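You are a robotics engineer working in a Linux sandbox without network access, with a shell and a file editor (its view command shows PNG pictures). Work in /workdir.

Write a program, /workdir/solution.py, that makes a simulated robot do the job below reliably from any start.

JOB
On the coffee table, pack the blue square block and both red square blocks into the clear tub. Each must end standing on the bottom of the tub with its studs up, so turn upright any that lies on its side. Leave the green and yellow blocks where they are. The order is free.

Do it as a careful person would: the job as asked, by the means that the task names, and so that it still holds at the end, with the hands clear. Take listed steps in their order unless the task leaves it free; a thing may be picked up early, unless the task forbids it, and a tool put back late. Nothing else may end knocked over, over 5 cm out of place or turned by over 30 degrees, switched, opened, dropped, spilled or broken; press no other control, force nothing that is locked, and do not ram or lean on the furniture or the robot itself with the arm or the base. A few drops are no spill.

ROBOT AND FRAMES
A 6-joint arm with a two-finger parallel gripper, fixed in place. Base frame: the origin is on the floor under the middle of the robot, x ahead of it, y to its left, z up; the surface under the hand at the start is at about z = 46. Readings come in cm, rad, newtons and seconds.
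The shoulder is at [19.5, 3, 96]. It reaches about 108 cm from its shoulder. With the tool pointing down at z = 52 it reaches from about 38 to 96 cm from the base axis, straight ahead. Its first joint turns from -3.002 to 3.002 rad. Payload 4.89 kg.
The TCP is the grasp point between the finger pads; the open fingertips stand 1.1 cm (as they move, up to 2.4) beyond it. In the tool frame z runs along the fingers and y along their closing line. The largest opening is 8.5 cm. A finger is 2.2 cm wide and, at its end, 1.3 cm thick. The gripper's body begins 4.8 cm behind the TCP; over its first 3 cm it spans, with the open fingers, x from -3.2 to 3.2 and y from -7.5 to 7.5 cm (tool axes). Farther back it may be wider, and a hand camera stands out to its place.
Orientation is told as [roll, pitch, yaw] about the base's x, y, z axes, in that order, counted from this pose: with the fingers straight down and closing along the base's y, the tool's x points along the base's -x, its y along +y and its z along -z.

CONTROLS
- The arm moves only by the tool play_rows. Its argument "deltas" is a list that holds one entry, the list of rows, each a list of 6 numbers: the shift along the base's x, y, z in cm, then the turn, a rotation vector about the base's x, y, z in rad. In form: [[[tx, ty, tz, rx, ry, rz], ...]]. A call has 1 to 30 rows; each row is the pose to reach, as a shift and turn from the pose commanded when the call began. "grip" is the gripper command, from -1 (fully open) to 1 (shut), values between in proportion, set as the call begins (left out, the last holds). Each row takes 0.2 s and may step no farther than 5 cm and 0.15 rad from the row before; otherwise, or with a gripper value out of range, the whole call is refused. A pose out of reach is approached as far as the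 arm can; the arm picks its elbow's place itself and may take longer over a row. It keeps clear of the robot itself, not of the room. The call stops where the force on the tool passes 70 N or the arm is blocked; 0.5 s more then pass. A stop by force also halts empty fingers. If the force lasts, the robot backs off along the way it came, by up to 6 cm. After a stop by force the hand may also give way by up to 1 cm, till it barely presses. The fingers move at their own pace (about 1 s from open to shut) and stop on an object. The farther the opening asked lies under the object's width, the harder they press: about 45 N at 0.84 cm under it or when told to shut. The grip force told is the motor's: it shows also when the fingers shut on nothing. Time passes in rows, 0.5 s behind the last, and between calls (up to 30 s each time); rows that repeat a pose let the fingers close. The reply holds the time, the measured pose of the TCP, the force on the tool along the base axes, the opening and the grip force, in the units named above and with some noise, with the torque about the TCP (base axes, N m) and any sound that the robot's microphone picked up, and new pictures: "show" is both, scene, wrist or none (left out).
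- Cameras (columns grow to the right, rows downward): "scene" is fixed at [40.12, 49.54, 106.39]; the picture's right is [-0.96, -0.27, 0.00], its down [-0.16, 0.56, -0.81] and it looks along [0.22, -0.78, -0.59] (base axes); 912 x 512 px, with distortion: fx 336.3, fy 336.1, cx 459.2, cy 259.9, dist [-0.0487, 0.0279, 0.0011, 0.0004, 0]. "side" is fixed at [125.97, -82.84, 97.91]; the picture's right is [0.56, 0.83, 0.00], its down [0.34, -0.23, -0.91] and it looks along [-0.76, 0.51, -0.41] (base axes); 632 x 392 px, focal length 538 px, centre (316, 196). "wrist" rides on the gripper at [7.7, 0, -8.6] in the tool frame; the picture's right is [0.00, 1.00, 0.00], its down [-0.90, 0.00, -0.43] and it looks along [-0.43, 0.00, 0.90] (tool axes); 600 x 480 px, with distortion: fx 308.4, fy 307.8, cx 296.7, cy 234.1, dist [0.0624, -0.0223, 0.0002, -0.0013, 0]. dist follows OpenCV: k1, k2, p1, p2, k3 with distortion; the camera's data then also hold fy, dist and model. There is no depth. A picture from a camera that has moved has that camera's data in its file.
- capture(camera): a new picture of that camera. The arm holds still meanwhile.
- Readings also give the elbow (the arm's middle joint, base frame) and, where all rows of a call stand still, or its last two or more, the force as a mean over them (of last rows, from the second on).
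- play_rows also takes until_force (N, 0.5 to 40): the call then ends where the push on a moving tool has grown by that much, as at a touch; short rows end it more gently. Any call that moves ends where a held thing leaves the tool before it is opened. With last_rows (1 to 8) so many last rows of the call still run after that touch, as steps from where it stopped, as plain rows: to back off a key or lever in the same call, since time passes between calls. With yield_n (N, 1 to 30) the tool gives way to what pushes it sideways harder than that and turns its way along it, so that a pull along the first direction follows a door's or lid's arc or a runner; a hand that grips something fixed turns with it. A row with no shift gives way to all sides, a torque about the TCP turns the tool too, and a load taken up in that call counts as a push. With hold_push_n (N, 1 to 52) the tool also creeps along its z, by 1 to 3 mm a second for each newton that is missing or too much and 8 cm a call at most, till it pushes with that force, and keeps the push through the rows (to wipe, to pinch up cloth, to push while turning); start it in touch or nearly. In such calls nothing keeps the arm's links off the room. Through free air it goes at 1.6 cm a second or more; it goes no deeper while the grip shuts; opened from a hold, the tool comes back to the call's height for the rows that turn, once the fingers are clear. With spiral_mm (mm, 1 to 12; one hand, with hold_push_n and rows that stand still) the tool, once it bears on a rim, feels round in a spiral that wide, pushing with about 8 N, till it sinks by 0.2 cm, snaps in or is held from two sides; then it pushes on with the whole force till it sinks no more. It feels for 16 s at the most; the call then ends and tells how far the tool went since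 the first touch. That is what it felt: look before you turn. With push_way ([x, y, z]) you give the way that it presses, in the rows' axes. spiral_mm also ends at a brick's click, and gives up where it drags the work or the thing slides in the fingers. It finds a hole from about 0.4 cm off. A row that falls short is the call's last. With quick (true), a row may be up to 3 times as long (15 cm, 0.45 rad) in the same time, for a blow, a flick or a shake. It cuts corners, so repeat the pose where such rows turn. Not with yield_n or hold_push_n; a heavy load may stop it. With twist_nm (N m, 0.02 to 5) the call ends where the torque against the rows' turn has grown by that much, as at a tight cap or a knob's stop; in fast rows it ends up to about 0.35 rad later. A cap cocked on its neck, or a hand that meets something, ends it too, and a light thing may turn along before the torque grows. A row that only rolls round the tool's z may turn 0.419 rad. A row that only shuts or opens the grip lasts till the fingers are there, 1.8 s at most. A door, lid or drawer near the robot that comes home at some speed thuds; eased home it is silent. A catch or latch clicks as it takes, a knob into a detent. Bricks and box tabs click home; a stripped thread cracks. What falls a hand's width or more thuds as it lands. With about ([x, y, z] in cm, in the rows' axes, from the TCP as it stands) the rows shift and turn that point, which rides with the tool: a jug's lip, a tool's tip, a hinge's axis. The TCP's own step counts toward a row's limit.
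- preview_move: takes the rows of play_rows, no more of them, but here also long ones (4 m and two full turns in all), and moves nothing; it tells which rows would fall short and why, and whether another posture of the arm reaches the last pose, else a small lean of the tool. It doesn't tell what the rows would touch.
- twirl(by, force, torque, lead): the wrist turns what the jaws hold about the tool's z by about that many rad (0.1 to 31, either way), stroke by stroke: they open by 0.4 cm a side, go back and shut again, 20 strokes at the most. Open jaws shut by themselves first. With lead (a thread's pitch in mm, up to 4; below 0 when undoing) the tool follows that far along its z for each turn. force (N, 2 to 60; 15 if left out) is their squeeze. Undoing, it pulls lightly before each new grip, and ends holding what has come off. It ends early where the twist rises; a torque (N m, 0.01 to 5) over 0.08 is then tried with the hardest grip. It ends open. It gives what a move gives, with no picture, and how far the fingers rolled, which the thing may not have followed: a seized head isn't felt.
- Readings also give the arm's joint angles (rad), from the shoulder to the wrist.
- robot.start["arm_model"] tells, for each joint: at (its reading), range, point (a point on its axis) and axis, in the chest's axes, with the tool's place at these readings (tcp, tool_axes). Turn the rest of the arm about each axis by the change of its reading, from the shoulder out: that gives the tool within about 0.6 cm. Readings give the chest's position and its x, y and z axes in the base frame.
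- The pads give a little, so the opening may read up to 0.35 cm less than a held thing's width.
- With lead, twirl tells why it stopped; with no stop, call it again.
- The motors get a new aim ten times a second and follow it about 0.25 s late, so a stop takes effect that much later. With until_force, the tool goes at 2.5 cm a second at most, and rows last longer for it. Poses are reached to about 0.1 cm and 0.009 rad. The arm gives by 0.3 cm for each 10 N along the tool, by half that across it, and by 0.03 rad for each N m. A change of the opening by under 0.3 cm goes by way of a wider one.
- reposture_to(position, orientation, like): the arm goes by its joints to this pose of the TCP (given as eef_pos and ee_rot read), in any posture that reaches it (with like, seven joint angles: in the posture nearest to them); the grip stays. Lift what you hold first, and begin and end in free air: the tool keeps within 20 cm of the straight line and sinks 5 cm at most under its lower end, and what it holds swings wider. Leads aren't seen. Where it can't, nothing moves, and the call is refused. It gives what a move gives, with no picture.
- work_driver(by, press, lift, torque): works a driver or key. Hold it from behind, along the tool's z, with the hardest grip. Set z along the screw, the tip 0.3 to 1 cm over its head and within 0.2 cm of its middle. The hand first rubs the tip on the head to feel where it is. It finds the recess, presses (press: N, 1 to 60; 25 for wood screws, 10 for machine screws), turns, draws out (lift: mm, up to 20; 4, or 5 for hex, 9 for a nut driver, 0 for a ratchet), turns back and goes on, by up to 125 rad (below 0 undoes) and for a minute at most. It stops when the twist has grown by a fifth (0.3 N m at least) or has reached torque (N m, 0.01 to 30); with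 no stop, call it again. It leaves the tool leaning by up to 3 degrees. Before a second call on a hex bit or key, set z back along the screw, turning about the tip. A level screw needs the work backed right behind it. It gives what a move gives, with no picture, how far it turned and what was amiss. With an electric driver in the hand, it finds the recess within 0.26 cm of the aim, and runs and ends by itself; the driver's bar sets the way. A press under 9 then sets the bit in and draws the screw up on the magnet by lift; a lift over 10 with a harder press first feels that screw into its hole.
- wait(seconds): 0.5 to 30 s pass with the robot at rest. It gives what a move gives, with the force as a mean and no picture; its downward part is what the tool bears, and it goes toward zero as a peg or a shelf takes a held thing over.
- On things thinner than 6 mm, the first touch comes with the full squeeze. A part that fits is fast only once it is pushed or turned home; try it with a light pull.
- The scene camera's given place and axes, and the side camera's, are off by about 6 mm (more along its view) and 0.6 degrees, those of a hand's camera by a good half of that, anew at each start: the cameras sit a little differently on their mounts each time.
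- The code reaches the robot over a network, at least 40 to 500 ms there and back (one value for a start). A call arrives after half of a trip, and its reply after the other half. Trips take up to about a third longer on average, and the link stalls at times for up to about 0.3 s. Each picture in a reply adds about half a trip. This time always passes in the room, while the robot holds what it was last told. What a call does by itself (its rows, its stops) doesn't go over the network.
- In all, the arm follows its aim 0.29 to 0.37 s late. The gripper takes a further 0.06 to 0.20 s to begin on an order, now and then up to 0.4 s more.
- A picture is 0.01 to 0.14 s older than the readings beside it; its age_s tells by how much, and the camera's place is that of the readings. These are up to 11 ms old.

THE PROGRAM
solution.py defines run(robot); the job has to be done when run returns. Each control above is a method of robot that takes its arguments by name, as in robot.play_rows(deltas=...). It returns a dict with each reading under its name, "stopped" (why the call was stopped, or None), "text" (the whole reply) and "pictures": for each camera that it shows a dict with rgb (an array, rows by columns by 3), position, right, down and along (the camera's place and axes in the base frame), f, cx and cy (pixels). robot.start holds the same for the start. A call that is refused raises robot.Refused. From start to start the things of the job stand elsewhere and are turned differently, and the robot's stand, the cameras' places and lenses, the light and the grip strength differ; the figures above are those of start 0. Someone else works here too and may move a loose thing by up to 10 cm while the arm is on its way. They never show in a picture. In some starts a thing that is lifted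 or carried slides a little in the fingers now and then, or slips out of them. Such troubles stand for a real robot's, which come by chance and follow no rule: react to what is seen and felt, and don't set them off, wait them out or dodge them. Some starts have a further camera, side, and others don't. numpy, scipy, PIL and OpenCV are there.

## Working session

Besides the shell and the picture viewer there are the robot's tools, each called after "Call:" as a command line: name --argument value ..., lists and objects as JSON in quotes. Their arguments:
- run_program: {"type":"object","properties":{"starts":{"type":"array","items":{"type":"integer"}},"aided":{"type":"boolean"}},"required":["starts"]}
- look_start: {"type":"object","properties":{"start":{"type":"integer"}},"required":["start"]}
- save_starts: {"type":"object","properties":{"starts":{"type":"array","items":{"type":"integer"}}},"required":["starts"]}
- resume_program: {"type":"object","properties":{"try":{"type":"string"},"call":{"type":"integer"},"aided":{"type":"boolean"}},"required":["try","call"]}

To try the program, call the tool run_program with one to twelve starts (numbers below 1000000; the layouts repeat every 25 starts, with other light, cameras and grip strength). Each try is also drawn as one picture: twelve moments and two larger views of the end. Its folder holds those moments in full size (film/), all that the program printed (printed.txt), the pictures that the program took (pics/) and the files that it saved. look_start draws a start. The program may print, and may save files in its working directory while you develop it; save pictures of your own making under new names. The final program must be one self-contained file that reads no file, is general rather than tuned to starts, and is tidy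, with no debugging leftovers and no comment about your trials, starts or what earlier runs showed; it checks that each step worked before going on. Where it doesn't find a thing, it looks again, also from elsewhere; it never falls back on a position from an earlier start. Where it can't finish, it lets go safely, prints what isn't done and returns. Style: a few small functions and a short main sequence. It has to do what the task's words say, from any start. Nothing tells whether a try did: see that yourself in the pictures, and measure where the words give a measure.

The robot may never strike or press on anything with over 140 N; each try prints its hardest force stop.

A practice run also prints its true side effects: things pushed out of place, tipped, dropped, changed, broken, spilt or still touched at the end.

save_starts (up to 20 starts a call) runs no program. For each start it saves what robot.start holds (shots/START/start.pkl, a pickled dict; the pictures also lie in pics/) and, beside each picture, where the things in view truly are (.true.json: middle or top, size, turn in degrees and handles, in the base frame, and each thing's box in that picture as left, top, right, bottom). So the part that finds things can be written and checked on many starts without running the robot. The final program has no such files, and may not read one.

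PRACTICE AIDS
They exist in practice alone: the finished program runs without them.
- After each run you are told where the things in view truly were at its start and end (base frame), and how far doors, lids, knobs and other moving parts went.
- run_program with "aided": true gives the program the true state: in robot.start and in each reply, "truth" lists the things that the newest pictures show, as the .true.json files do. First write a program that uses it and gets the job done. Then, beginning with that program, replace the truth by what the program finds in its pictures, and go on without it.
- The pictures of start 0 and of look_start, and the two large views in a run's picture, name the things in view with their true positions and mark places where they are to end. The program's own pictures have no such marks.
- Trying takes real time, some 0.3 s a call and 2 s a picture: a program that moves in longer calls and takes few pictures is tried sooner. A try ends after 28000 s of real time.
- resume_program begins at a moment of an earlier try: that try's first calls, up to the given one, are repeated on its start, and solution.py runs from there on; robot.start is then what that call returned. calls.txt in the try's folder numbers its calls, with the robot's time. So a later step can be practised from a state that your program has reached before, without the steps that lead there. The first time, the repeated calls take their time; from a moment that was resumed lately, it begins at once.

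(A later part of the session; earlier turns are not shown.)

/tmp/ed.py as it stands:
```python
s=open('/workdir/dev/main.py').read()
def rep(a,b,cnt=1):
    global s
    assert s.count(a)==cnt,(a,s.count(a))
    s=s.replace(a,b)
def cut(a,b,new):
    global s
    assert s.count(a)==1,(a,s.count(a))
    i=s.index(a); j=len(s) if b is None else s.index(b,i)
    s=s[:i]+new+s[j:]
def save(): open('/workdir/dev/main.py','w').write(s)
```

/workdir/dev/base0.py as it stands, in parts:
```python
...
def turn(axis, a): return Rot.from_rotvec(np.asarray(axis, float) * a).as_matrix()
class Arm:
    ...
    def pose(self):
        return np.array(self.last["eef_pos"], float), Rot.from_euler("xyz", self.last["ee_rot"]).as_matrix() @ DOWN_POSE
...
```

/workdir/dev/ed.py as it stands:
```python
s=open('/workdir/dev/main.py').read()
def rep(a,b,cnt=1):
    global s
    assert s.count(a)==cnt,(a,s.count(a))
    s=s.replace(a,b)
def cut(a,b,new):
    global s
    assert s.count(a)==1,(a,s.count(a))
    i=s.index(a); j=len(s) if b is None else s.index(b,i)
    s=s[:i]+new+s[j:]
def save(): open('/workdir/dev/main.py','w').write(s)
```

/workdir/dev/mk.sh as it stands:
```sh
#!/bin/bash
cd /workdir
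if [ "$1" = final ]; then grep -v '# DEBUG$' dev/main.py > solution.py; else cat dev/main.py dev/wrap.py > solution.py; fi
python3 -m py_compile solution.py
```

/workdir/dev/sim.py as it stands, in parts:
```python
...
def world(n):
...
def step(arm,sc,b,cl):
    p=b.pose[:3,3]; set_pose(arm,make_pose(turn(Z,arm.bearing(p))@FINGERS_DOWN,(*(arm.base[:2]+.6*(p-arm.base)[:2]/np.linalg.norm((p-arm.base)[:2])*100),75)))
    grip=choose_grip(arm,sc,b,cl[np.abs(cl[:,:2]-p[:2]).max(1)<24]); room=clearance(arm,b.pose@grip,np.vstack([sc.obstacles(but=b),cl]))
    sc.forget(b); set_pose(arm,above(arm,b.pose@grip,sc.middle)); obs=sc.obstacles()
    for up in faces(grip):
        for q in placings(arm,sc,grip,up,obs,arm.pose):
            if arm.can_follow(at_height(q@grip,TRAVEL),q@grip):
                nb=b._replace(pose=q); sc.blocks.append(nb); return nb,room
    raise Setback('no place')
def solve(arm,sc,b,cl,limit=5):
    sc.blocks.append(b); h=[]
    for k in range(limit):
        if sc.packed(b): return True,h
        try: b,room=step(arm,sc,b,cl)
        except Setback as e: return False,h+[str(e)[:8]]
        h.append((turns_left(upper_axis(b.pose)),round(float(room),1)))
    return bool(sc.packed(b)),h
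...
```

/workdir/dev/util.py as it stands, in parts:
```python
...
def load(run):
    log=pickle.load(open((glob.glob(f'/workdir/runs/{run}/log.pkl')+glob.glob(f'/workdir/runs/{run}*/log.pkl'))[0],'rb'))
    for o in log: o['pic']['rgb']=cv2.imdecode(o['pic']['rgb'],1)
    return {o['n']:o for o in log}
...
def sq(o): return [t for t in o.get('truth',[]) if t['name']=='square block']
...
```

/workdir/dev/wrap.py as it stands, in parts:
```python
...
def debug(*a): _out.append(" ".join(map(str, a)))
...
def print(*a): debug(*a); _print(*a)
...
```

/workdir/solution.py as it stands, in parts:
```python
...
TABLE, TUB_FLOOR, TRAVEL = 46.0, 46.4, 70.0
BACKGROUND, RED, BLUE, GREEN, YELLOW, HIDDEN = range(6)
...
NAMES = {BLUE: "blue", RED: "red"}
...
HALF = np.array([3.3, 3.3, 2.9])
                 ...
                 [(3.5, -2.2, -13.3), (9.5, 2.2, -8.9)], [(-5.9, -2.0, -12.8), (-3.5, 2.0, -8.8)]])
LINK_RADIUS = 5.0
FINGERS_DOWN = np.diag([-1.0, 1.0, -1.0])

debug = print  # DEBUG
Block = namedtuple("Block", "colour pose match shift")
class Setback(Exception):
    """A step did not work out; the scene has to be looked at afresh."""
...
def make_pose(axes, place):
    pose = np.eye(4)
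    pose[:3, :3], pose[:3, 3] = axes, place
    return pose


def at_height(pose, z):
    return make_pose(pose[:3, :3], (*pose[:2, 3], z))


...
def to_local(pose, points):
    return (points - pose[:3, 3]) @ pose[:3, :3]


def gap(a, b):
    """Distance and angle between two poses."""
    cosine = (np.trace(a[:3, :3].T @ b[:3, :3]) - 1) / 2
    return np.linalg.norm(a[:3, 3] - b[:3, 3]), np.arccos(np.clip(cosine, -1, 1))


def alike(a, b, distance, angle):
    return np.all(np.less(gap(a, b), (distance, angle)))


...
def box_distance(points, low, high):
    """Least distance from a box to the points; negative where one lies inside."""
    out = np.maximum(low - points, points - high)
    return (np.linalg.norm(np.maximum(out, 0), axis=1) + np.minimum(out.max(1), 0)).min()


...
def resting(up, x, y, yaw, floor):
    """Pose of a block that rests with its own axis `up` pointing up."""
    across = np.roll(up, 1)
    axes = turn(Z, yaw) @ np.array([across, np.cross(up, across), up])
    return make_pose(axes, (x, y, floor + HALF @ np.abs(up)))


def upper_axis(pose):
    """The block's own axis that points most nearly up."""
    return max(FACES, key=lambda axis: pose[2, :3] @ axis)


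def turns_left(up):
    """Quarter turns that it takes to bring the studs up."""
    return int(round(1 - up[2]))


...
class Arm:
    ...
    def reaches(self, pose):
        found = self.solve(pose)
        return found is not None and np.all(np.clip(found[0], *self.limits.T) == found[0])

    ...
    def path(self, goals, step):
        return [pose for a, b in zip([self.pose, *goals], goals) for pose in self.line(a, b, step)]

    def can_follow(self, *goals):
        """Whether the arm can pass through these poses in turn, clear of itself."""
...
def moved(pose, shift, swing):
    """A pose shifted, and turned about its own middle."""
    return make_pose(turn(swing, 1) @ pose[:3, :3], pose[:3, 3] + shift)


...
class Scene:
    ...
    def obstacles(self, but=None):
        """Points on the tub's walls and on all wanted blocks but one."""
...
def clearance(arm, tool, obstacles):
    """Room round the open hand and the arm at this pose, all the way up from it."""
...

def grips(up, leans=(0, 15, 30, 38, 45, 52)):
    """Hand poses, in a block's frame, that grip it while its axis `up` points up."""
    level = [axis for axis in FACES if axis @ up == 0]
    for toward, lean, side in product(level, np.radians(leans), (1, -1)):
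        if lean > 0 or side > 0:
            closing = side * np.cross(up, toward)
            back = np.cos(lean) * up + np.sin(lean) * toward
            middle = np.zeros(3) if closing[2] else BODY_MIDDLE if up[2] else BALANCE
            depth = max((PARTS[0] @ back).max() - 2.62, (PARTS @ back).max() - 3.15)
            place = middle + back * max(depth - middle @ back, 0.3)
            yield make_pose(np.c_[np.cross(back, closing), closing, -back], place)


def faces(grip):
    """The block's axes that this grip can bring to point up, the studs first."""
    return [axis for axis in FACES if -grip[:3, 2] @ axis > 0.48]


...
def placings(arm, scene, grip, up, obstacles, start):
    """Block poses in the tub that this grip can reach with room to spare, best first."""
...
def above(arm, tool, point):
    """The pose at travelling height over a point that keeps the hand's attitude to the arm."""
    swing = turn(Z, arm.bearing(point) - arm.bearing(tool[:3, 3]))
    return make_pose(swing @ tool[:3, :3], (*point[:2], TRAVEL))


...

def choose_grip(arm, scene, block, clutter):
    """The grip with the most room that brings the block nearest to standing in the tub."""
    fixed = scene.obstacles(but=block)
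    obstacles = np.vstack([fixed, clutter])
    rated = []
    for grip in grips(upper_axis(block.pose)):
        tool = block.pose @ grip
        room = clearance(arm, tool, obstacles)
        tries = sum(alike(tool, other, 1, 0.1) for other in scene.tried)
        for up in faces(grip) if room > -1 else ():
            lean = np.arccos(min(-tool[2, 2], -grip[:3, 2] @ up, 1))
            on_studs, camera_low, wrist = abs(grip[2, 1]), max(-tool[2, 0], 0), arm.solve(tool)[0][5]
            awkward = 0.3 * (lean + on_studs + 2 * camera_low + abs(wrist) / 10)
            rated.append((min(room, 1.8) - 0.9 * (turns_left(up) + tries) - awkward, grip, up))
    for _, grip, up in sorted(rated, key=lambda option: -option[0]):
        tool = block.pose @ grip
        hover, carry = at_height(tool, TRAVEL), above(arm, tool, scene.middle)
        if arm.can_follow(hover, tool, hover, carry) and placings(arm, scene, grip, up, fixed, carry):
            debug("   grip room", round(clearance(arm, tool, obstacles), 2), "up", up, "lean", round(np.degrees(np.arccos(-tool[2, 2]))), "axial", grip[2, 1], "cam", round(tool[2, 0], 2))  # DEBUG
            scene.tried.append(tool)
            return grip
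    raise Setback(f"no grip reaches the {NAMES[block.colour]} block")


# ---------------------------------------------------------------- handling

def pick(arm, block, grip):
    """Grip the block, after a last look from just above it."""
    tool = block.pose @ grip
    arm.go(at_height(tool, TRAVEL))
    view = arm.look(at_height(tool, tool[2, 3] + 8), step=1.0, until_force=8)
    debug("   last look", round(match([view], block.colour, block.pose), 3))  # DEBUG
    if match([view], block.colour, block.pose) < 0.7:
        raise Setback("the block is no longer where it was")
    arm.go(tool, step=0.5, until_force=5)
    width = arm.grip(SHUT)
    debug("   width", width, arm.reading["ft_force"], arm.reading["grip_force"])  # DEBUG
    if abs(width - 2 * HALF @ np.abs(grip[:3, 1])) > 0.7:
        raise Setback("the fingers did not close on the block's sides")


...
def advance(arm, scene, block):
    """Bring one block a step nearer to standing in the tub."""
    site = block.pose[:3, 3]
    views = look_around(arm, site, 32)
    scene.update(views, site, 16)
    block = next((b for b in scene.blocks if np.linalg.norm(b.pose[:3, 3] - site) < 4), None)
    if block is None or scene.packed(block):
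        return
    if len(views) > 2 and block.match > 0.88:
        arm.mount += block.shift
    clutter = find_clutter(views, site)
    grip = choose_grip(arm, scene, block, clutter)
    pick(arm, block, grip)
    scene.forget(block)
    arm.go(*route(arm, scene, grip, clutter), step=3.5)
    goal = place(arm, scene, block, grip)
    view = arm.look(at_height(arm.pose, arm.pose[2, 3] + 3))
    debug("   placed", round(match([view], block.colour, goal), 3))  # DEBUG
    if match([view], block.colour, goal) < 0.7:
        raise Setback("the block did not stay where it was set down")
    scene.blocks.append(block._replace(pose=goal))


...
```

View /workdir/runs/017_start196/film.png

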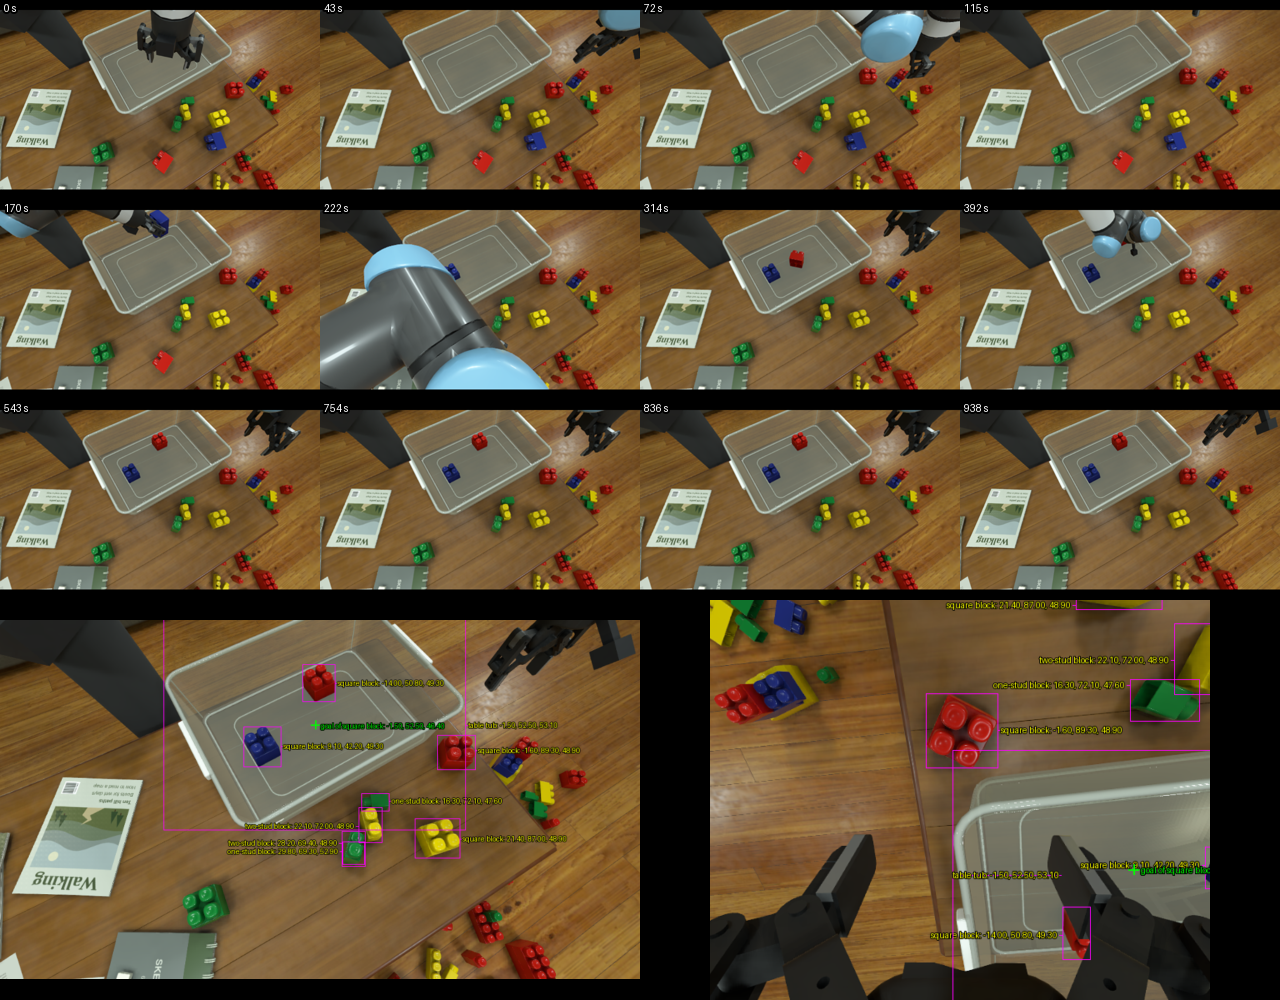

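View /workdir/runs/017_start221/film.png

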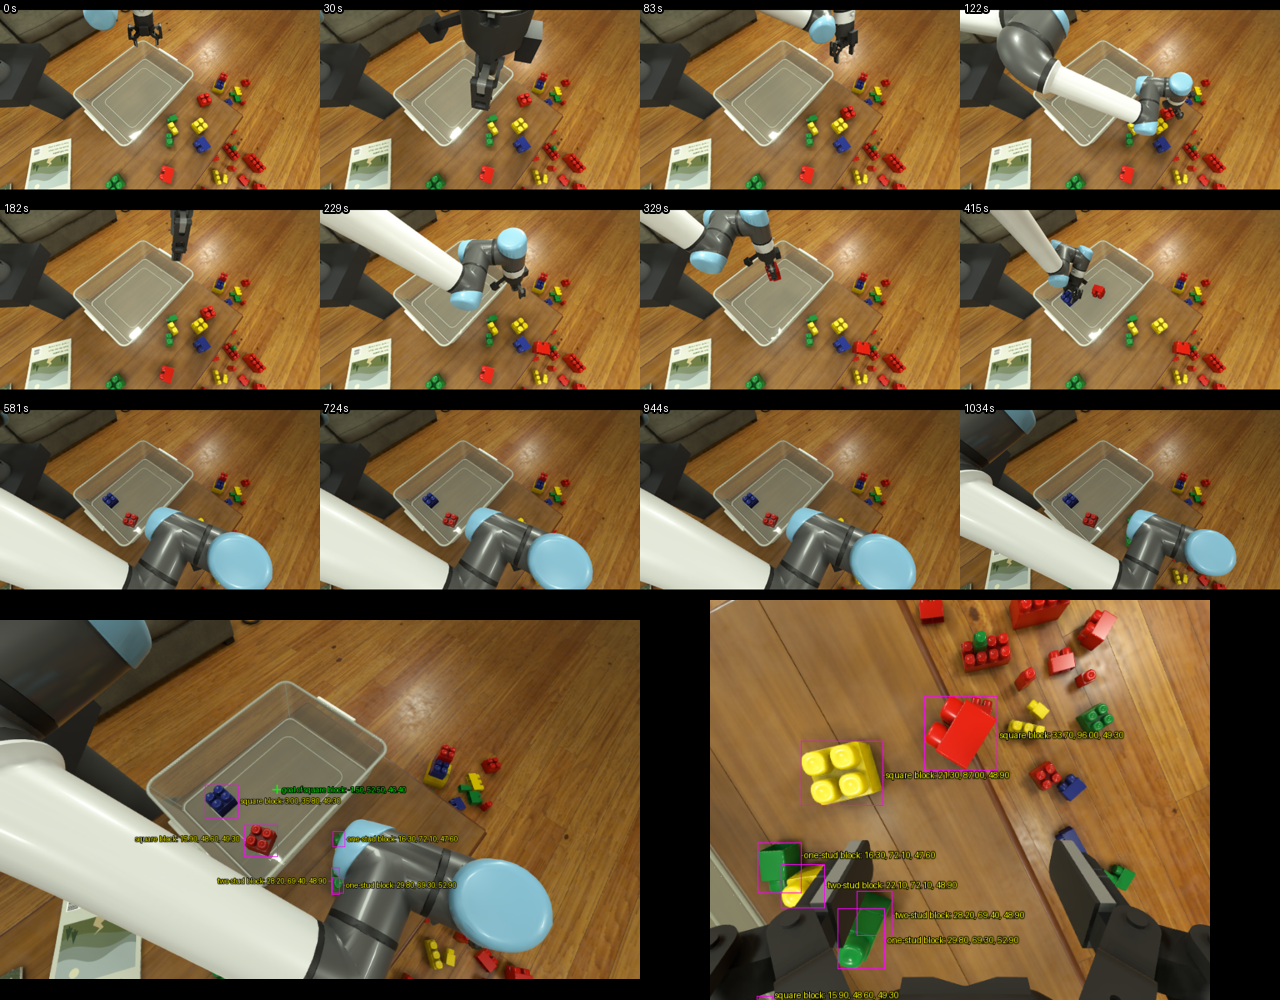

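```bash
cd /workdir; sed -n 1,32p runs/017_start196/debug.txt | cut -c1-210; echo; grep -v preview runs/017_start221/debug.txt | sed -n 5,50p | cut -c1-230; grep -h survey runs/017*/debug.txt | tr '\n' ';'
```

```text
      preview: would fall short: row 6, 7 (row 6: the arm would meet the robot's body; short by 3.5 cm and 0.0 rad; no clear posture reaches the last pose from here;
   tub [-1.79 52.65] 46.0 640 1362 False
   fit blue [31.61 86.   49.3 ] [ 0.45 -0.89  0.  ] 0.967 [-0.19  0.09] margin 2.5 free 0.4 [-0.41 -0.02 -0.03]
   fit red [43.88 67.24 49.3 ] [-0.35 -0.94  0.  ] 0.925 [-0.26  0.28] margin 1.4 free 1.5 [-0.56  0.03  0.01]
   fit red [ 5.29 93.04 48.9 ] [0. 0. 1.] 0.926 [-0.25  0.13] margin 4.4 free 0.9 [-0.59  0.05  0.02]
   survey 79 8 of 9 misses 0
   fit red [ 5.31 93.02 48.9 ] [0. 0. 1.] 0.963 [-0.28  0.05] margin 3.8 free 0.0 [ 0.01 -0.02  0.02]
   grip room 3.56 up [0. 0. 1.] lean 15 axial 0.0 cam 0.26
      [13] fit error [-0.09  0.12  0.  ] 0.2 tilt 0
   last look 0.0
Looking again: the block is no longer where it was
   fit red [-1.56 89.51 48.9 ] [0. 0. 1.] 0.883 [-0.03 -0.02] margin 4.2 free 0.1 [-0.09 -0.01  0.01]
   fit red [-1.68 89.45 48.9 ] [0. 0. 1.] 0.836 [-0.06 -0.01] margin 3.5 free 0.1 [-0.11  0.01  0.01]
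Looking again: no grip reaches the red block
   fit red [-1.67 89.44 48.9 ] [0. 0. 1.] 0.866 [-0.03  0.02] margin 3.3 free 0.0 [0. 0. 0.]
Looking again: no grip reaches the red block
   fit blue [31.66 86.01 49.3 ] [ 0.46 -0.89  0.  ] 0.976 [-0.03  0.  ] margin 4.5 free 0.1 [-0.05 -0.01 -0.  ]
   grip room 1.61 up [0. 0. 1.] lean 45 axial 0.0 cam 0.71
      [40] fit error [-0.04  0.01  0.  ] -0.4 tilt 90
   last look 0.919
   width 6.55 [0.1, -0.2, -0.5] 37.8
   route 12 0.6 [-2. 53. 46.]
      [46] true slide [-0.07  0.02  0.1 ] tilt 90 expected 90
   still 0.921
   tub [-1.78 52.74] 45.8 137 204 136
   goal [ 9.  42.2 49.3] [0. 0. 1.] 3.2
      [48] true slide [0.23 0.01 0.3 ] tilt 3 expected 0
   still 0.852
   held [ 0.16 -0.08  0.72 -0.05] 0.98 6.55
      [49] stopped: stopped in row 12: the force on the tool changed by as much  6.55 [8.72, 42.51, 50.58] [0.8, -0.9, 1.0]
   touch True 0.54 [0.8, -0.9, 1.0]
   placed 0.943

   survey 106 7 of 9 misses 0
   fit red [ 5.37 92.87 48.9 ] [0. 0. 1.] 0.967 [-0.12 -0.11] margin 3.9 free 0.2 [ 0.   -0.    0.03]
   grip room 3.31 up [0. 0. 1.] lean 15 axial 0.0 cam 0.26
      [13] fit error [-0.03 -0.03  0.  ] -0.2 tilt 0
   last look 0.0
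Looking again: the block is no longer where it was
   fit red [13.88 93.3  48.9 ] [0. 0. 1.] 0.98 [-0.03 -0.01] margin 4.5 free 0.0 [-0.02 -0.01 -0.  ]
   fit red [13.96 93.31 48.9 ] [0. 0. 1.] 0.975 [-0.03 -0.  ] margin 4.7 free 0.0 [-0.04 -0.    0.01]
   grip room -0.84 up [0. 0. 1.] lean 15 axial 0.0 cam 0.26
      [26] fit error [ 0.06 -0.09  0.  ] 0.5 tilt 0
   last look 0.965
   width 6.56 [1.1, 0.2, -0.7] 43.4
   route plain
      [31] stopped: stopped in row 10: the held thing left the tool; the commanded pose is now the measured one 0.0 [11.97, 88.11, 69.96] [0.3, 0.2, 0.7]
      [31] ['heard: thud']
Looking again: a move ended early (stopped in row 10: the held thing left the tool; the commanded pose is now the measured one)
   tub [-1.43 52.58] 46.0 679 1434 660
   fit blue [31.82 85.89 49.3 ] [ 0.48 -0.88  0.  ] 0.959 [0.06 0.1 ] margin 2.3 free 0.4 [-0.34  0.02 -0.  ]
   fit red [43.97 67.06 49.3 ] [-0.33 -0.94  0.  ] 0.946 [0.13 0.21] margin 2.3 free 1.0 [-0.32  0.01  0.01]
   fit red [13.85 93.41 48.9 ] [0. 0. 1.] 0.919 [0.04 0.11] margin 4.4 free 0.9 [-0.29  0.04  0.03]
   survey 83 8 of 9 misses 0
   fit red [13.93 93.32 48.9 ] [0. 0. 1.] 0.976 [ 0.03 -0.01] margin 4.8 free 0.1 [-0.   -0.    0.02]
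   grip room -0.91 up [0. 0. 1.] lean 15 axial -0.0 cam -0.26
      [48] fit error [ 0.03 -0.08  0.  ] 0.2 tilt 0
   last look 0.95
   width 6.59 [1.1, -0.7, 1.1] 43.4
   route plain
      [54] stopped: stopped in row 12: the held thing left the tool; the commanded pose is now the measured one 0.0 [9.02, 80.96, 70.25] [1.1, 0.0, 1.3]
      [54] ['heard: thud']
Looking again: a move ended early (stopped in row 12: the held thing left the tool; the commanded pose is now the measured one)
   tub [-1.44 52.5 ] 46.1 675 1435 657
   fit blue [31.79 86.1  49.3 ] [ 0.47 -0.88  0.  ] 0.956 [0.1  0.26] margin 2.4 free 0.6 [-0.28 -0.02 -0.01]
   fit blue [31.78 86.98 49.3 ] [ 0.49 -0.87  0.  ] 0.948 [0.52 0.85] margin 0.6 free 1.3 [-0.58 -0.03 -0.02]
   fit red [43.95 67.05 49.3 ] [-0.36 -0.93  0.  ] 0.945 [0.07 0.24] margin 2.3 free 1.1 [-0.36  0.04  0.01]
   fit red [33.66 96.43 49.3 ] [-0.96  0.29  0.  ] 0.93 [0.24 0.58] margin 1.6 free 1.4 [-0.58 -0.04  0.  ]
   survey 83 8 of 9 misses 0
   fit red [43.93 66.93 49.3 ] [-0.34 -0.94  0.  ] 0.964 [-0.02  0.02] margin 4.3 free 0.0 [0. 0. 0.]
   grip room 4.21 up [1. 0. 0.] lean 0 axial 0.0 cam 0.0
      [70] fit error [ 0.03 -0.07  0.  ] 0.9 tilt 90
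   last look 0.96
   width 6.55 [0.5, 0.2, -0.5] 43.7
   route 4 0.3 [-2. 53. 46.]
      [77] true slide [ 0.13 -0.04  0.2 ] tilt 90 expected 90
   still 0.995
   tub [-1.52 52.48] 45.7 84 183 79
   goal [-1.6 52.7 49.7] [ 0.93 -0.37  0.  ] 6.8
   survey -68 6 of 9 misses 0;   survey -9 9 of 9 misses 0;   survey -43 7 of 9 misses 0;   survey 114 6 of 9 misses 0;   survey 79 8 of 9 misses 0;   survey 106 7 of 9 misses 0;   survey 83 8 of 9 misses 0;   survey 83 8 of 9 misses 0;   survey 45 9 of 9 misses 0;   survey -53 7 of 9 misses 0;   survey 111 7 of 9 misses 0;   survey 116 6 of 9 misses 0;
```

```bash
cd /workdir/dev; cat > t24.py <<'EOF'
from sim import *
arm,sc,F,cl=world(21)
print('max radius by lean (rows) and lean direction off radial (cols -90..90)')
for lean in (0,15,30,45,52,60,70,80):
    row=[]
    for d in range(-90,91,15):
        best=0
        for roll in (0,np.pi):
            R=turn(Z,np.radians(d))@turn(Y,-np.radians(lean))@FINGERS_DOWN@turn(Z,roll)
            for r in np.arange(110,60,-.5):
                if arm.reaches(make_pose(R,(6+r,0,49.5))): best=max(best,r); break
        row.append(best)
    print(lean,*row)
import os,re
# mover displacements seen so far
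for d in sorted(os.listdir('../runs')):
    f=f'../runs/{d}/debug.txt'
    if not os.path.exists(f) or 'no longer' not in open(f).read(): continue
    L=pickle.load(open(f'../runs/{d}/log.pkl','rb')); 
    m=re.search(r'\[(\d+)\] fit error[^\n]*\n(?:[^\n]*stopped[^\n]*\n)?\s*last look 0\.[0-6]',open(f).read())
    if not m: continue
    n=int(m[1]); A=[t for o in L if n-4<o['n']<=n for t in sq(o)]; B=[t for o in L if n+1<o['n']<=n+16 and o['width']>8 for t in sq(o)]
    nxt=[o for o in L if o['n']>n][0]; a=min(A,key=lambda t:np.linalg.norm(np.array(t['centre'][:2])-nxt['eef_pos'][:2]))
    new=[t for t in B if 3<np.linalg.norm(np.array(t['centre'])-a['centre'])<10.5 and all(np.linalg.norm(np.array(t['centre'])-u['centre'])>1 for u in A)]
    if new:
        b=new[0]; dd=np.array(b['centre'])-a['centre']; r=lambda t:round(np.hypot(t['centre'][0]-6,t['centre'][1]))
        print(d,'tilt',a['tilt'],'move',np.linalg.norm(dd).round(1),'dir',round(np.degrees(np.arctan2(dd[1],dd[0]))),'yaw',b['yaw']-a['yaw'],'r',r(a),r(b))
EOF
python3 t24.py
```

```text
max radius by lean (rows) and lean direction off radial (cols -90..90)
0 89.0 89.0 89.0 89.0 89.0 89.0 89.0 89.0 89.0 89.0 89.0 89.0 89.0
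15 88.0 89.5 91.0 92.0 93.0 93.5 93.5 93.5 93.0 92.5 91.0 90.0 88.5
30 87.0 89.5 91.5 93.5 95.0 96.5 97.0 96.5 96.0 94.5 92.5 90.0 87.5
45 85.0 88.0 90.5 93.0 94.5 96.0 97.0 97.0 96.0 95.0 92.5 89.5 85.5
52 83.5 87.0 89.0 91.0 93.0 94.5 95.5 95.5 94.5 93.5 92.0 89.0 84.0
60 82.0 84.5 85.5 87.0 89.5 91.5 92.5 92.5 91.5 91.0 90.5 88.0 82.5
70 80.0 79.5 78.0 79.5 82.5 84.5 86.0 85.5 84.5 85.0 87.5 86.5 79.5
80 0 0 61.0 0 0 0 0 0 68.5 72.0 82.0 83.5 75.0
005_start14 tilt 90 move 9.5 dir -150 yaw 1.0 r 89 83
005_start3 tilt 90 move 8.4 dir 7 yaw -351.0 r 60 64
005_start6 tilt 0 move 7.5 dir -129 yaw 7.0 r 53 48
009_start54 tilt 0 move 8.2 dir -164 yaw 1.0 r 69 61
009_start63 tilt 90 move 7.2 dir 57 yaw 9.0 r 91 93
010_start26 tilt 90 move 6.7 dir 108 yaw 8.0 r 87 82
010_start38 tilt 0 move 8.6 dir 34 yaw 4.0 r 58 65
010_start51 tilt 90 move 7.0 dir 46 yaw 19.0 r 87 89
010_start8 tilt 0 move 8.0 dir 100 yaw -10.0 r 89 86
011_start3 tilt 90 move 6.5 dir -79 yaw -7.0 r 69 72
011_start8 tilt 0 move 6.0 dir -56 yaw 2.0 r 89 93
016_start10 tilt 90 move 6.7 dir -89 yaw -1.0 r 87 89
016_start83 tilt 0 move 8.7 dir -50 yaw 7.0 r 89 95
016_start96 tilt 90 move 7.6 dir -100 yaw 11.0 r 90 82
017_start196 tilt 0 move 7.9 dir -153 yaw -1.0 r 93 90
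017_start221 tilt 0 move 8.5 dir 3 yaw 0.0 r 93 94
017_start28 tilt 90 move 10.5 dir 52 yaw -4.0 r 60 58
017_start46 tilt 0 move 6.9 dir -121 yaw 0.0 r 93 87
017_start71 tilt 0 move 9.9 dir -81 yaw 1.0 r 93 83
```

```bash
cd /workdir/dev; cat > mc.py <<'EOF'
from sim import *
def scen(seed):
    rng=np.random.default_rng(seed); n=[21,8,21,8,0,4,5,9][seed%8]
    arm,sc,F,cl=world(n)
    import json
    T=[t for cam in ('wrist','scene','side') for t in json.load(open(f'/workdir/shots/{n}/pics/000_{cam}.true.json'))['things'] if t['name']=='square block' and t['tilt']<5]
    up=max(T,key=lambda t:to_local(F,np.array(t['centre']))[1])
    B=[Block(RED,resting(Z,*up['centre'][:2],np.radians(up['yaw']),TABLE),1,0),
       Block(BLUE,F@make_pose(turn(Z,np.radians(-152))@turn(X,-np.pi/2),(74.1,-13,49.3)),1,0),
       Block(RED,F@make_pose(turn(Z,np.radians(159))@turn(X,-np.pi/2),(86.4,-32,49.3)),1,0)]
    k=(seed//8)%3; sc.blocks=B[k+1:]
    while True:
        a=rng.uniform(0,6.283); pose=moved(B[k].pose,rng.uniform(6,10)*np.array([np.cos(a),np.sin(a),0]),rng.normal(0,.15)*Z)
        q=to_local(F,pose[:3,3])[:2]-(74.1,-13)
        if q@(.743,.669)>6 or q@(-.669,.743)>26 or np.hypot(*(pose[:3,3]-arm.base)[:2])>95: continue
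        o=np.vstack([sc.obstacles(),cl]); o[:,2]=49
        if box_distance(to_local(pose,o),-HALF,HALF)>0.0: break
    return n,k,arm,sc,cl,B[k]._replace(pose=pose),B
def case(seed):
    n,k,arm,sc,cl,b,B=scen(seed); ok,h=solve(arm,sc,b,cl)
    return seed,n,k,ok,h,b.pose[:2,3].round(1).tolist(),round(float(np.hypot(*(b.pose[:3,3]-arm.base)[:2])))
if __name__=='__main__':
    from multiprocessing import Pool
    R=Pool(2).map(case,range(int(sys.argv[1]),int(sys.argv[2])),1)
    for side in (True,False):
        for k in range(3):
            r=[x for x in R if (x[1] in (8,21))==side and x[2]==k]
            print('side' if side else 'main',k,sum(x[3] for x in r),'/',len(r),'tight',sum(x[3] and x[4][0][1]<0.2 for x in r))
    for x in R:
        if not x[3]: print(*x)
EOF
python3 - <<'EOF'
import sys; sys.path.insert(0,'/workdir/dev')
from mc import *
L=load('017_start171'); 
import re
for s in (0,8,16): 
    n,k,arm,sc,cl,b,B=scen(s); print(n,k,B[k].pose[:3,3].round(1),B[k].pose[:3,2].round(2))
EOF
time OMP_NUM_THREADS=1 timeout 560 python3 mc.py 0 240
```

```text
21 0 [ 5.4 92.9 48.9] [0. 0. 1.]
21 1 [31.7 86.  49.3] [ 0.47 -0.88  0.  ]
21 2 [44.  67.  49.3] [-0.36 -0.93  0.  ]
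side 0 36 / 40 tight 5
side 1 40 / 40 tight 1
side 2 40 / 40 tight 0
main 0 40 / 40 tight 1
main 1 40 / 40 tight 0
main 2 40 / 40 tight 0
97 8 0 False ['no grip '] [99.9, -10.1] 94
147 8 0 False ['no grip '] [100.1, -11.4] 95
195 8 0 False ['no grip '] [100.0, -10.0] 95
219 8 0 False ['no grip '] [100.3, -9.7] 95
real	5m31.952s
user	10m49.992s
sys	0m0.635s
```

```bash
cd /workdir; cp dev/main.py dev/main_v7.py; cat > /tmp/e4.py <<'EOF'
exec(open('/workdir/dev/ed.py').read())
cut('def choose_grip(','''

# ---------------------------------------------------------------- handling''','''def choose_grip(arm, scene, block, clutter):
    """The roomiest hand pose, and its grip, that brings the block nearest to standing in the tub.

    In a tight place the hand may come in skewed; the fingers then square the block as they shut.
    """
    fixed = scene.obstacles(but=block)
    obstacles = np.vstack([fixed, clutter])
    rated = []
    for skew, grip in product(SKEWS, grips(upper_axis(block.pose))):
        tool = moved(block.pose, 0, skew * Z) @ grip
        room = clearance(arm, tool, obstacles)
        tries = sum(alike(tool, other, 1, 0.1) for other in scene.tried)
        for up in faces(grip) if room > -1 else ():
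            lean = np.arccos(min(-tool[2, 2], -grip[:3, 2] @ up, 1))
            on_studs, camera_low, wrist = abs(grip[2, 1]), max(-tool[2, 0], 0), arm.solve(tool)[0][5]
            awkward = 0.3 * (lean + on_studs + 2 * camera_low + abs(wrist) / 10) + 6 * abs(skew)
            rated.append((min(room, 1.8) - 0.9 * (turns_left(up) + tries) - awkward, tool, grip, up))
    for _, tool, grip, up in sorted(rated, key=lambda option: -option[0]):
        hover, carry = at_height(tool, TRAVEL), above(arm, tool, scene.middle)
        if arm.can_follow(hover, tool, hover, carry) and placings(arm, scene, grip, up, fixed, carry):
            debug("   grip room", round(clearance(arm, tool, obstacles), 2), "up", up, "lean", round(np.degrees(np.arccos(-tool[2, 2]))), "axial", grip[2, 1], "cam", round(tool[2, 0], 2), "skew", round(gap(tool, block.pose @ grip)[1], 2))  # DEBUG
            scene.tried.append(tool)
            return tool, grip
    raise Setback(f"no grip reaches the {NAMES[block.colour]} block")
''')
rep('''def pick(arm, block, grip):
    """Grip the block, after a last look from just above it."""
    tool = block.pose @ grip
''','''def pick(arm, block, tool, grip):
    """Grip the block, after a last look from just above it."""
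''')
rep('''    grip = choose_grip(arm, scene, block, clutter)
    pick(arm, block, grip)
''','''    tool, grip = choose_grip(arm, scene, block, clutter)
    pick(arm, block, tool, grip)
''')
rep('''LINK_RADIUS = 5.0
''','''LINK_RADIUS = 5.0
SKEWS = (0, 0.27, -0.27)  # turns against the block at which it still fits between the open fingers
''')
save()
s=open('/workdir/dev/sim.py').read()
rep("grip=choose_grip(","tool,grip=choose_grip("); rep("clearance(arm,b.pose@grip,","clearance(arm,tool,"); rep("above(arm,b.pose@grip,","above(arm,tool,")
open('/workdir/dev/sim.py','w').write(s)
EOF
python3 /tmp/e4.py; cd dev; cat > t25.py <<'EOF'
from mc import *
main.debug=lambda *a: print(*a)
for s in (97,147,195,219): print(case(s))
for xy,yaw in (((-1.6,89.3),13),((13.9,93.3),15)):
    n,k,arm,sc,cl,b,B=scen(0); b=b._replace(pose=resting(Z,*xy,np.radians(yaw),TABLE)); t0=time.time(); print(xy,solve(arm,sc,b,cl),time.time()-t0)
EOF
python3 t25.py
```

```text
   grip room -0.65 up [0. 0. 1.] lean 30 axial 0.0 cam 0.5 skew 0.27
(97, 8, 0, True, [(0, -0.7)], [99.9, -10.1], 94)
   grip room 3.51 up [0. 0. 1.] lean 30 axial 0.0 cam 0.5 skew 0.27
(147, 8, 0, True, [(0, 3.5)], [100.1, -11.4], 95)
   grip room -0.75 up [0. 0. 1.] lean 30 axial 0.0 cam 0.5 skew 0.27
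(195, 8, 0, True, [(0, -0.8)], [100.0, -10.0], 95)
   grip room -0.38 up [0. 0. 1.] lean 30 axial 0.0 cam 0.5 skew 0.27
(219, 8, 0, True, [(0, -0.4)], [100.3, -9.7], 95)
(-1.6, 89.3) (False, ['no grip ']) 0.08911347389221191
   grip room 0.76 up [0. 0. 1.] lean 15 axial 0.0 cam 0.26 skew 0.0
(13.9, 93.3) (True, [(0, 0.8)]) 1.168321132659912
```

```bash
cd /workdir/dev; cat > t26.py <<'EOF'
from mc import *
n,k,arm,sc,cl,b,B=scen(0); pose=resting(Z,-1.6,89.3,np.radians(13),TABLE)
obs=np.vstack([sc.obstacles(),cl]); print(to_local(sc.tub,pose[:3,3]))
for skews,leans,rolls,lift in (((0,),(0,15,30,38,45,52),(0,),0),((0,.27,-.27),(0,15,30,38,45,52),(0,),0),((0,.27,-.27),(0,4,8,15,22,30),(0,),0),((0,.27,-.27,.4,-.4),(0,4,8,15,22,30),(0,),0),((0,.27,-.27),(0,4,8,15,22,30),(0,),1.5),((0,.27,-.27),(0,4,8,15,22,30,45),(0,.15,-.15),0),((0,.27,-.27),(0,4,8,15,22,30,45),(0,.27,-.27),0)):
    R=[]
    for s,r in product(skews,rolls):
        for g in grips(Z,leans):
            t=moved(pose,lift*Z,s*Z)@g@make_pose(turn(X,r),(0,0,0))
            R.append((round(float(clearance(arm,t,obs)),1),s,r,round(np.degrees(np.arccos(g[2,2]*-1))),t[:2,2].round(2).tolist()))
    print(skews,leans,rolls,lift,sorted(R)[::-1][:3])
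EOF
python3 t26.py
```

```text
[-26.40223882 -25.63536201  48.9       ]
(0,) (0, 15, 30, 38, 45, 52) (0,) 0 [(-1.7, 0, 0, 15, [-0.06, 0.25]), (-1.7, 0, 0, 15, [-0.06, 0.25]), (-2.9, 0, 0, 30, [-0.11, 0.49])]
(0, 0.27, -0.27) (0, 15, 30, 38, 45, 52) (0,) 0 [(-1.5, 0.27, 0, 15, [-0.12, 0.23]), (-1.5, 0.27, 0, 15, [-0.12, 0.23]), (-1.7, 0, 0, 15, [-0.06, 0.25])]
(0, 0.27, -0.27) (0, 4, 8, 15, 22, 30) (0,) 0 [(-0.6, 0, 0, 4, [-0.02, 0.07]), (-0.8, 0, 0, 8, [-0.03, 0.14]), (-1.1, 0, 0, 8, [-0.03, 0.14])]
(0, 0.27, -0.27, 0.4, -0.4) (0, 4, 8, 15, 22, 30) (0,) 0 [(0.2, -0.4, 0, 30, [-0.49, 0.09]), (0.2, -0.4, 0, 30, [-0.49, 0.09]), (-0.6, 0, 0, 4, [-0.02, 0.07])]
(0, 0.27, -0.27) (0, 4, 8, 15, 22, 30) (0,) 1.5 [(-0.4, -0.27, 0, 22, [-0.37, 0.02]), (-0.4, -0.27, 0, 22, [-0.37, 0.02]), (-0.6, 0, 0, 8, [-0.03, 0.14])]
(0, 0.27, -0.27) (0, 4, 8, 15, 22, 30, 45) (0, 0.15, -0.15) 0 [(0.6, 0, 0.15, 22, [-0.39, 0.06]), (0.1, -0.27, 0.15, 45, [-0.69, 0.18]), (0.1, -0.27, -0.15, 45, [-0.69, 0.18])]
(0, 0.27, -0.27) (0, 4, 8, 15, 22, 30, 45) (0, 0.27, -0.27) 0 [(-0.6, 0, 0, 4, [-0.02, 0.07]), (-0.8, 0, 0, 8, [-0.03, 0.14]), (-1.1, 0, 0, 8, [-0.03, 0.14])]
```

```bash
cd /workdir; sed -i 's/leans=(0, 15, 30, 38, 45, 52)/leans=(0, 6, 15, 22, 30, 38, 45, 52)/' dev/main.py; (cd dev; python3 t25.py | tail -4); dev/mk.sh; echo 'SKEWS = (0.27, -0.27)' >> solution.py
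```

```text
   grip room -0.6 up [0. 0. 1.] lean 6 axial 0.0 cam 0.1 skew 0.0
(-1.6, 89.3) (True, [(0, -0.6)]) 1.329066514968872
   grip room 0.76 up [0. 0. 1.] lean 15 axial 0.0 cam 0.26 skew 0.0
(13.9, 93.3) (True, [(0, 0.8)]) 1.2634589672088623
```

Call:
run_program --starts '[171,133,10,24]' --aided true

```text
start 171: the program ran to its end; ended at 316 s after 123 calls; force stops 0; side effects: none; picture: runs/018_start171/film.png
truly, at the start (base frame, cm): square block middle [31.7, 86.0, 49.3], turned -152.0 degrees; tub top [-1.5, 52.5, 46.4], turned -134.0 degrees; square block middle [43.9, 67.0, 49.3], turned 159.0 degrees; square block middle [5.4, 92.9, 48.9], turned 14.0 degrees; table tub middle [-1.5, 52.5, 53.1], turned -134.0 degrees
truly, at the end (base frame, cm): square block middle [9.1, 42.3, 49.3], turned -133.0 degrees; tub top [-1.5, 52.5, 46.4], turned -134.0 degrees; square block middle [4.5, 58.9, 49.3], turned -66.0 degrees; square block middle [-12.7, 62.7, 49.3], turned 50.0 degrees; one-stud block middle [29.8, 69.3, 52.9], turned 177.0 degrees; two-stud block middle [22.1, 72.0, 48.9], turned -154.0 degrees; table tub middle [-1.5, 52.5, 53.1], turned -134.0 degrees; one-stud block middle [16.3, 72.1, 47.6], turned -160.0 degrees; two-stud block middle [28.2, 69.4, 48.9], turned 177.0 degrees; square block middle [21.4, 87.0, 48.9], turned -149.0 degrees
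truly, parts that move: grey notebook cover turns from 0 (shut) to 178 (open) degrees: -0 at the start, -0 to -0 on the way, -0 at the end
Looking again: a move ended early (stopped in row 10: the force on the tool changed by as much as was asked; the commanded pose now lies on the row's line, as far along as the tool got)
All three blocks stand in the tub, studs up.
real 360 cpu 37

start 133: the program ran to its end; ended at 382 s after 145 calls; force stops 0; side effects: none; picture: runs/018_start133/film.png
truly, at the start (base frame, cm): square block middle [86.0, -31.7, 49.3], turned 118.0 degrees; tub top [56.6, 8.5, 46.4], turned -49.0 degrees; square block middle [67.0, -43.9, 49.3], turned 69.0 degrees; square block middle [93.8, -11.4, 48.9], turned 154.0 degrees; one-stud block middle [72.1, -16.3, 47.6], turned 110.0 degrees; table tub middle [56.6, 8.5, 53.1], turned -49.0 degrees; two-stud block middle [72.0, -22.1, 48.9], turned 116.0 degrees; one-stud block middle [69.3, -29.8, 52.9], turned 87.0 degrees; two-stud block middle [69.4, -28.2, 48.9], turned 87.0 degrees; square block middle [87.0, -21.4, 48.9], turned 121.0 degrees
truly, at the end (base frame, cm): square block middle [45.5, -1.2, 49.3], turned 132.0 degrees; tub top [56.6, 8.5, 46.4], turned -49.0 degrees; square block middle [50.5, 15.5, 49.3], turned 41.0 degrees; square block middle [68.1, 18.7, 49.3], turned -149.0 degrees; table tub middle [56.6, 8.5, 53.1], turned -49.0 degrees
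truly, parts that move: grey notebook cover turns from 0 (shut) to 178 (open) degrees: -0 at the start, -0 to -0 on the way, -0 at the end
Looking again: the block is no longer where it was
Looking again: the fingers did not close on the block's sides
All three blocks stand in the tub, studs up.
real 423 cpu 43

start 10: the program ran to its end; ended at 367 s after 133 calls; force stops 0; side effects: none; picture: runs/018_start10/film.png
truly, at the start (base frame, cm): square block middle [74.1, -13.0, 49.3], turned -152.0 degrees; tub top [42.6, -47.7, 46.4], turned -138.0 degrees; square block middle [86.4, -32.0, 49.3], turned 159.0 degrees; square block middle [51.9, -2.1, 48.9], turned -52.0 degrees; table tub middle [42.6, -47.7, 53.1], turned -138.0 degrees
truly, at the end (base frame, cm): square block middle [35.5, -53.7, 49.3], turned 133.0 degrees; tub top [42.6, -47.7, 46.4], turned -138.0 degrees; square block middle [32.1, -36.7, 49.3], turned 43.0 degrees; square block middle [52.4, -58.6, 49.3], turned -58.0 degrees; table tub middle [42.6, -47.7, 53.1], turned -138.0 degrees
truly, parts that move: white magazine cover turns from 0 (shut) to 178 (open) degrees: -0 at the start, -0 to -0 on the way, -0 at the end; grey notebook cover turns from 0 (shut) to 178 (open) degrees: -0 at the start, -0 to -0 on the way, -0 at the end
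Looking again: the block is no longer where it was
All three blocks stand in the tub, studs up.
real 414 cpu 45

start 24: the program ran to its end; ended at 298 s after 110 calls; force stops 0; side effects: none; picture: runs/018_start24/film.png
truly, at the start (base frame, cm): square block middle [74.1, -13.0, 49.3], turned -152.0 degrees; tub top [42.6, -47.7, 46.4], turned -138.0 degrees; square block middle [86.4, -32.0, 49.3], turned 159.0 degrees; square block middle [60.6, 9.3, 48.9], turned -16.0 degrees; table tub middle [42.6, -47.7, 53.1], turned -138.0 degrees
truly, at the end (base frame, cm): square block middle [36.2, -53.5, 49.3], turned 133.0 degrees; tub top [42.6, -47.7, 46.4], turned -138.0 degrees; square block middle [32.6, -36.0, 49.3], turned 42.0 degrees; square block middle [52.8, -58.1, 49.3], turned -56.0 degrees; table tub middle [42.6, -47.7, 53.1], turned -138.0 degrees
truly, parts that move: white magazine cover turns from 0 (shut) to 178 (open) degrees: -0 at the start, -0 to -0 on the way, -0 at the end; grey notebook cover turns from 0 (shut) to 178 (open) degrees: -0 at the start, -0 to -0 on the way, -0 at the end
All three blocks stand in the tub, studs up.
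real 350 cpu 35
```

```bash
cd /workdir; for d in runs/018_*; do echo == $d; grep -E "grip room|width|Looking|true slide|touch" $d/debug.txt | sed -E 's/ +/ /g; s/grip room/\nG/; s/cam.*skew/sk/; s/true slide//; s/expected/e/' | cut -c1-70 | tr '\n' ' ' | sed 's/ G /\nG /g'; echo; done
```

```text
== runs/018_start10
 
G 5.1 up [0. 0. 1.] lean 0 axial 0.0 sk 0.27  width 7.16 [0.7, 0.5, -0.6] 22.3  [18]  [-0.05 -0. 0.14] tilt 0 e 0  [20]  [-0.01 0.03 0.15] tilt 0 e 0  touch True 0.09 [-0.5, -0.9, 0.7]  
G 3.17 up [0. 0. 1.] lean 45 axial 0.0 sk 0.27  width 6.92 [-0.1, -0.1, 0.3] 22.5  [37]  [ 0.03 -0.07 0.27] tilt 90 e 90  [39]  [ 0.04 -0.02 0.38] tilt 11 e 1  touch False 3.21 [-0.2, 0.7, -0.1]  [42]  [ 0.01 -0.02 0.32] tilt 11 e 0  [44]  [ 0.07 -0.01 0.36] tilt 11 e 0  touch True 0.64 [0.1, -0.5, 0.2]  
G 2.09 up [0. 0. 1.] lean 45 axial 0.0 sk 0.27 Looking again: the block is no longer where it was  
G 1.67 up [0. 0. 1.] lean 45 axial 0.0 sk 0.27  width 6.97 [0.0, 0.1, 2.1] 22.8  [75]  [ 0.17 -0.06 0.09] tilt 90 e 90  [77]  [ 0.17 -0.04 -0. ] tilt 11 e 0  touch True 0.75 [0.0, 0.7, 0.2] 
== runs/018_start133
 
G 2.45 up [0. 0. 1.] lean 0 axial 0.0 sk 0.27 Looking again: the block is no longer where it was  
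G 2.33 up [0. 0. 1.] lean 0 axial 0.0 sk 0.27  width 7.44 [0.2, 0.5, 0.0] 22.5 Looking again: the fingers did not close on the block's sides  
G 2.17 up [0. 0. 1.] lean 6 axial 0.0 sk 0.27  width 7.12 [-0.1, 0.0, 1.3] 22.7  [46]  [-0.14 0.01 0.12] tilt 1 e 0  [48]  [-0.15 0. 0.07] tilt 0 e 0  touch True 0.15 [-0.2, -0.6, -0.2]  
G 3.34 up [0. 0. 1.] lean 45 axial 0.0 sk 0.27  width 7.02 [0.4, -0.4, 0.3] 22.2  [64]  [ 0.06 -0.04 0.21] tilt 90 e 90  [66]  [ 0.06 -0.02 0.16] tilt 13 e 0  touch True 0.8 [0.4, -0.5, -0.3]  
G 3.88 up [0. 0. 1.] lean 45 axial 0.0 sk 0.27  width 7.04 [0.3, 0.1, -0.2] 22.3  [84]  [-0.02 -0.09 0.25] tilt 90 e 90  [87]  [-0.03 -0.03 0.24] tilt 13 e 0  touch True 0.79 [0.9, -0.4, 0.9] 
== runs/018_start171
 
G 4.07 up [0. 0. 1.] lean 15 axial 0.0 sk 0.27 Looking again: a move ended early (stopped in row 10: the force on the  
G 0.02 up [0. 0. 1.] lean 22 axial 0.0 sk 0.27  width 6.71 [0.7, -0.4, 2.4] 40.2  [31]  [ 0.09 -0.02 0.14] tilt 1 e 0  [33]  [ 0.07 -0.07 0.15] tilt 0 e 0  touch True 0.12 [0.3, 0.3, 1.1]  
G 3.17 up [0. 0. 1.] lean 45 axial 0.0 sk 0.27  width 6.95 [-0.8, -0.4, 2.2] 40.1  [50]  [0.27 0.02 0.25] tilt 90 e 90  [52]  [0.26 0.04 0.31] tilt 12 e 0  touch True 1.0 [0.0, 0.0, 2.0]  
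G 1.45 up [0. 0. 1.] lean 52 axial 0.0 sk 0.27  width 6.94 [0.1, -1.2, 1.9] 41.1  [69]  [0.07 0.01 0.32] tilt 90 e 90  [71]  [ 0.06 -0.03 0.3 ] tilt 11 e 0  touch True 0.87 [-0.2, 0.3, -0.5] 
== runs/018_start24
 
G 5.1 up [0. 0. 1.] lean 0 axial 0.0 sk 0.27  width 7.01 [0.5, 0.8, 0.6] 39.7  [20]  [ 0.25 -0. 0.12] tilt 0 e 0  [22]  [0.3 0.03 0.18] tilt 0 e 1  touch True 0.17 [-0.1, 0.7, 1.0]  
G 2.88 up [0. 0. 1.] lean 45 axial 0.0 sk 0.27  width 6.89 [-0.1, -0.2, 0.4] 40.3  [39]  [ 0.22 -0.01 0.39] tilt 90 e 90  [41]  [0.21 0. 0.45] tilt 11 e 0  touch False 3.19 [-0.2, 0.0, 0.0]  [44]  [ 0.23 -0.06 0.35] tilt 11 e 0  [46]  [0.22 0.01 0.39] tilt 11 e 0  touch True 0.85 [0.2, 0.6, 1.6]  
G 1.89 up [0. 0. 1.] lean 45 axial 0.0 sk 0.27  width 6.92 [-0.4, 0.1, 2.5] 39.4  [63]  [0.15 0.04 0.37] tilt 90 e 90  [65]  [0.19 0.01 0.41] tilt 11 e 0  touch True 0.8 [0.1, -0.1, -0.2] 
```

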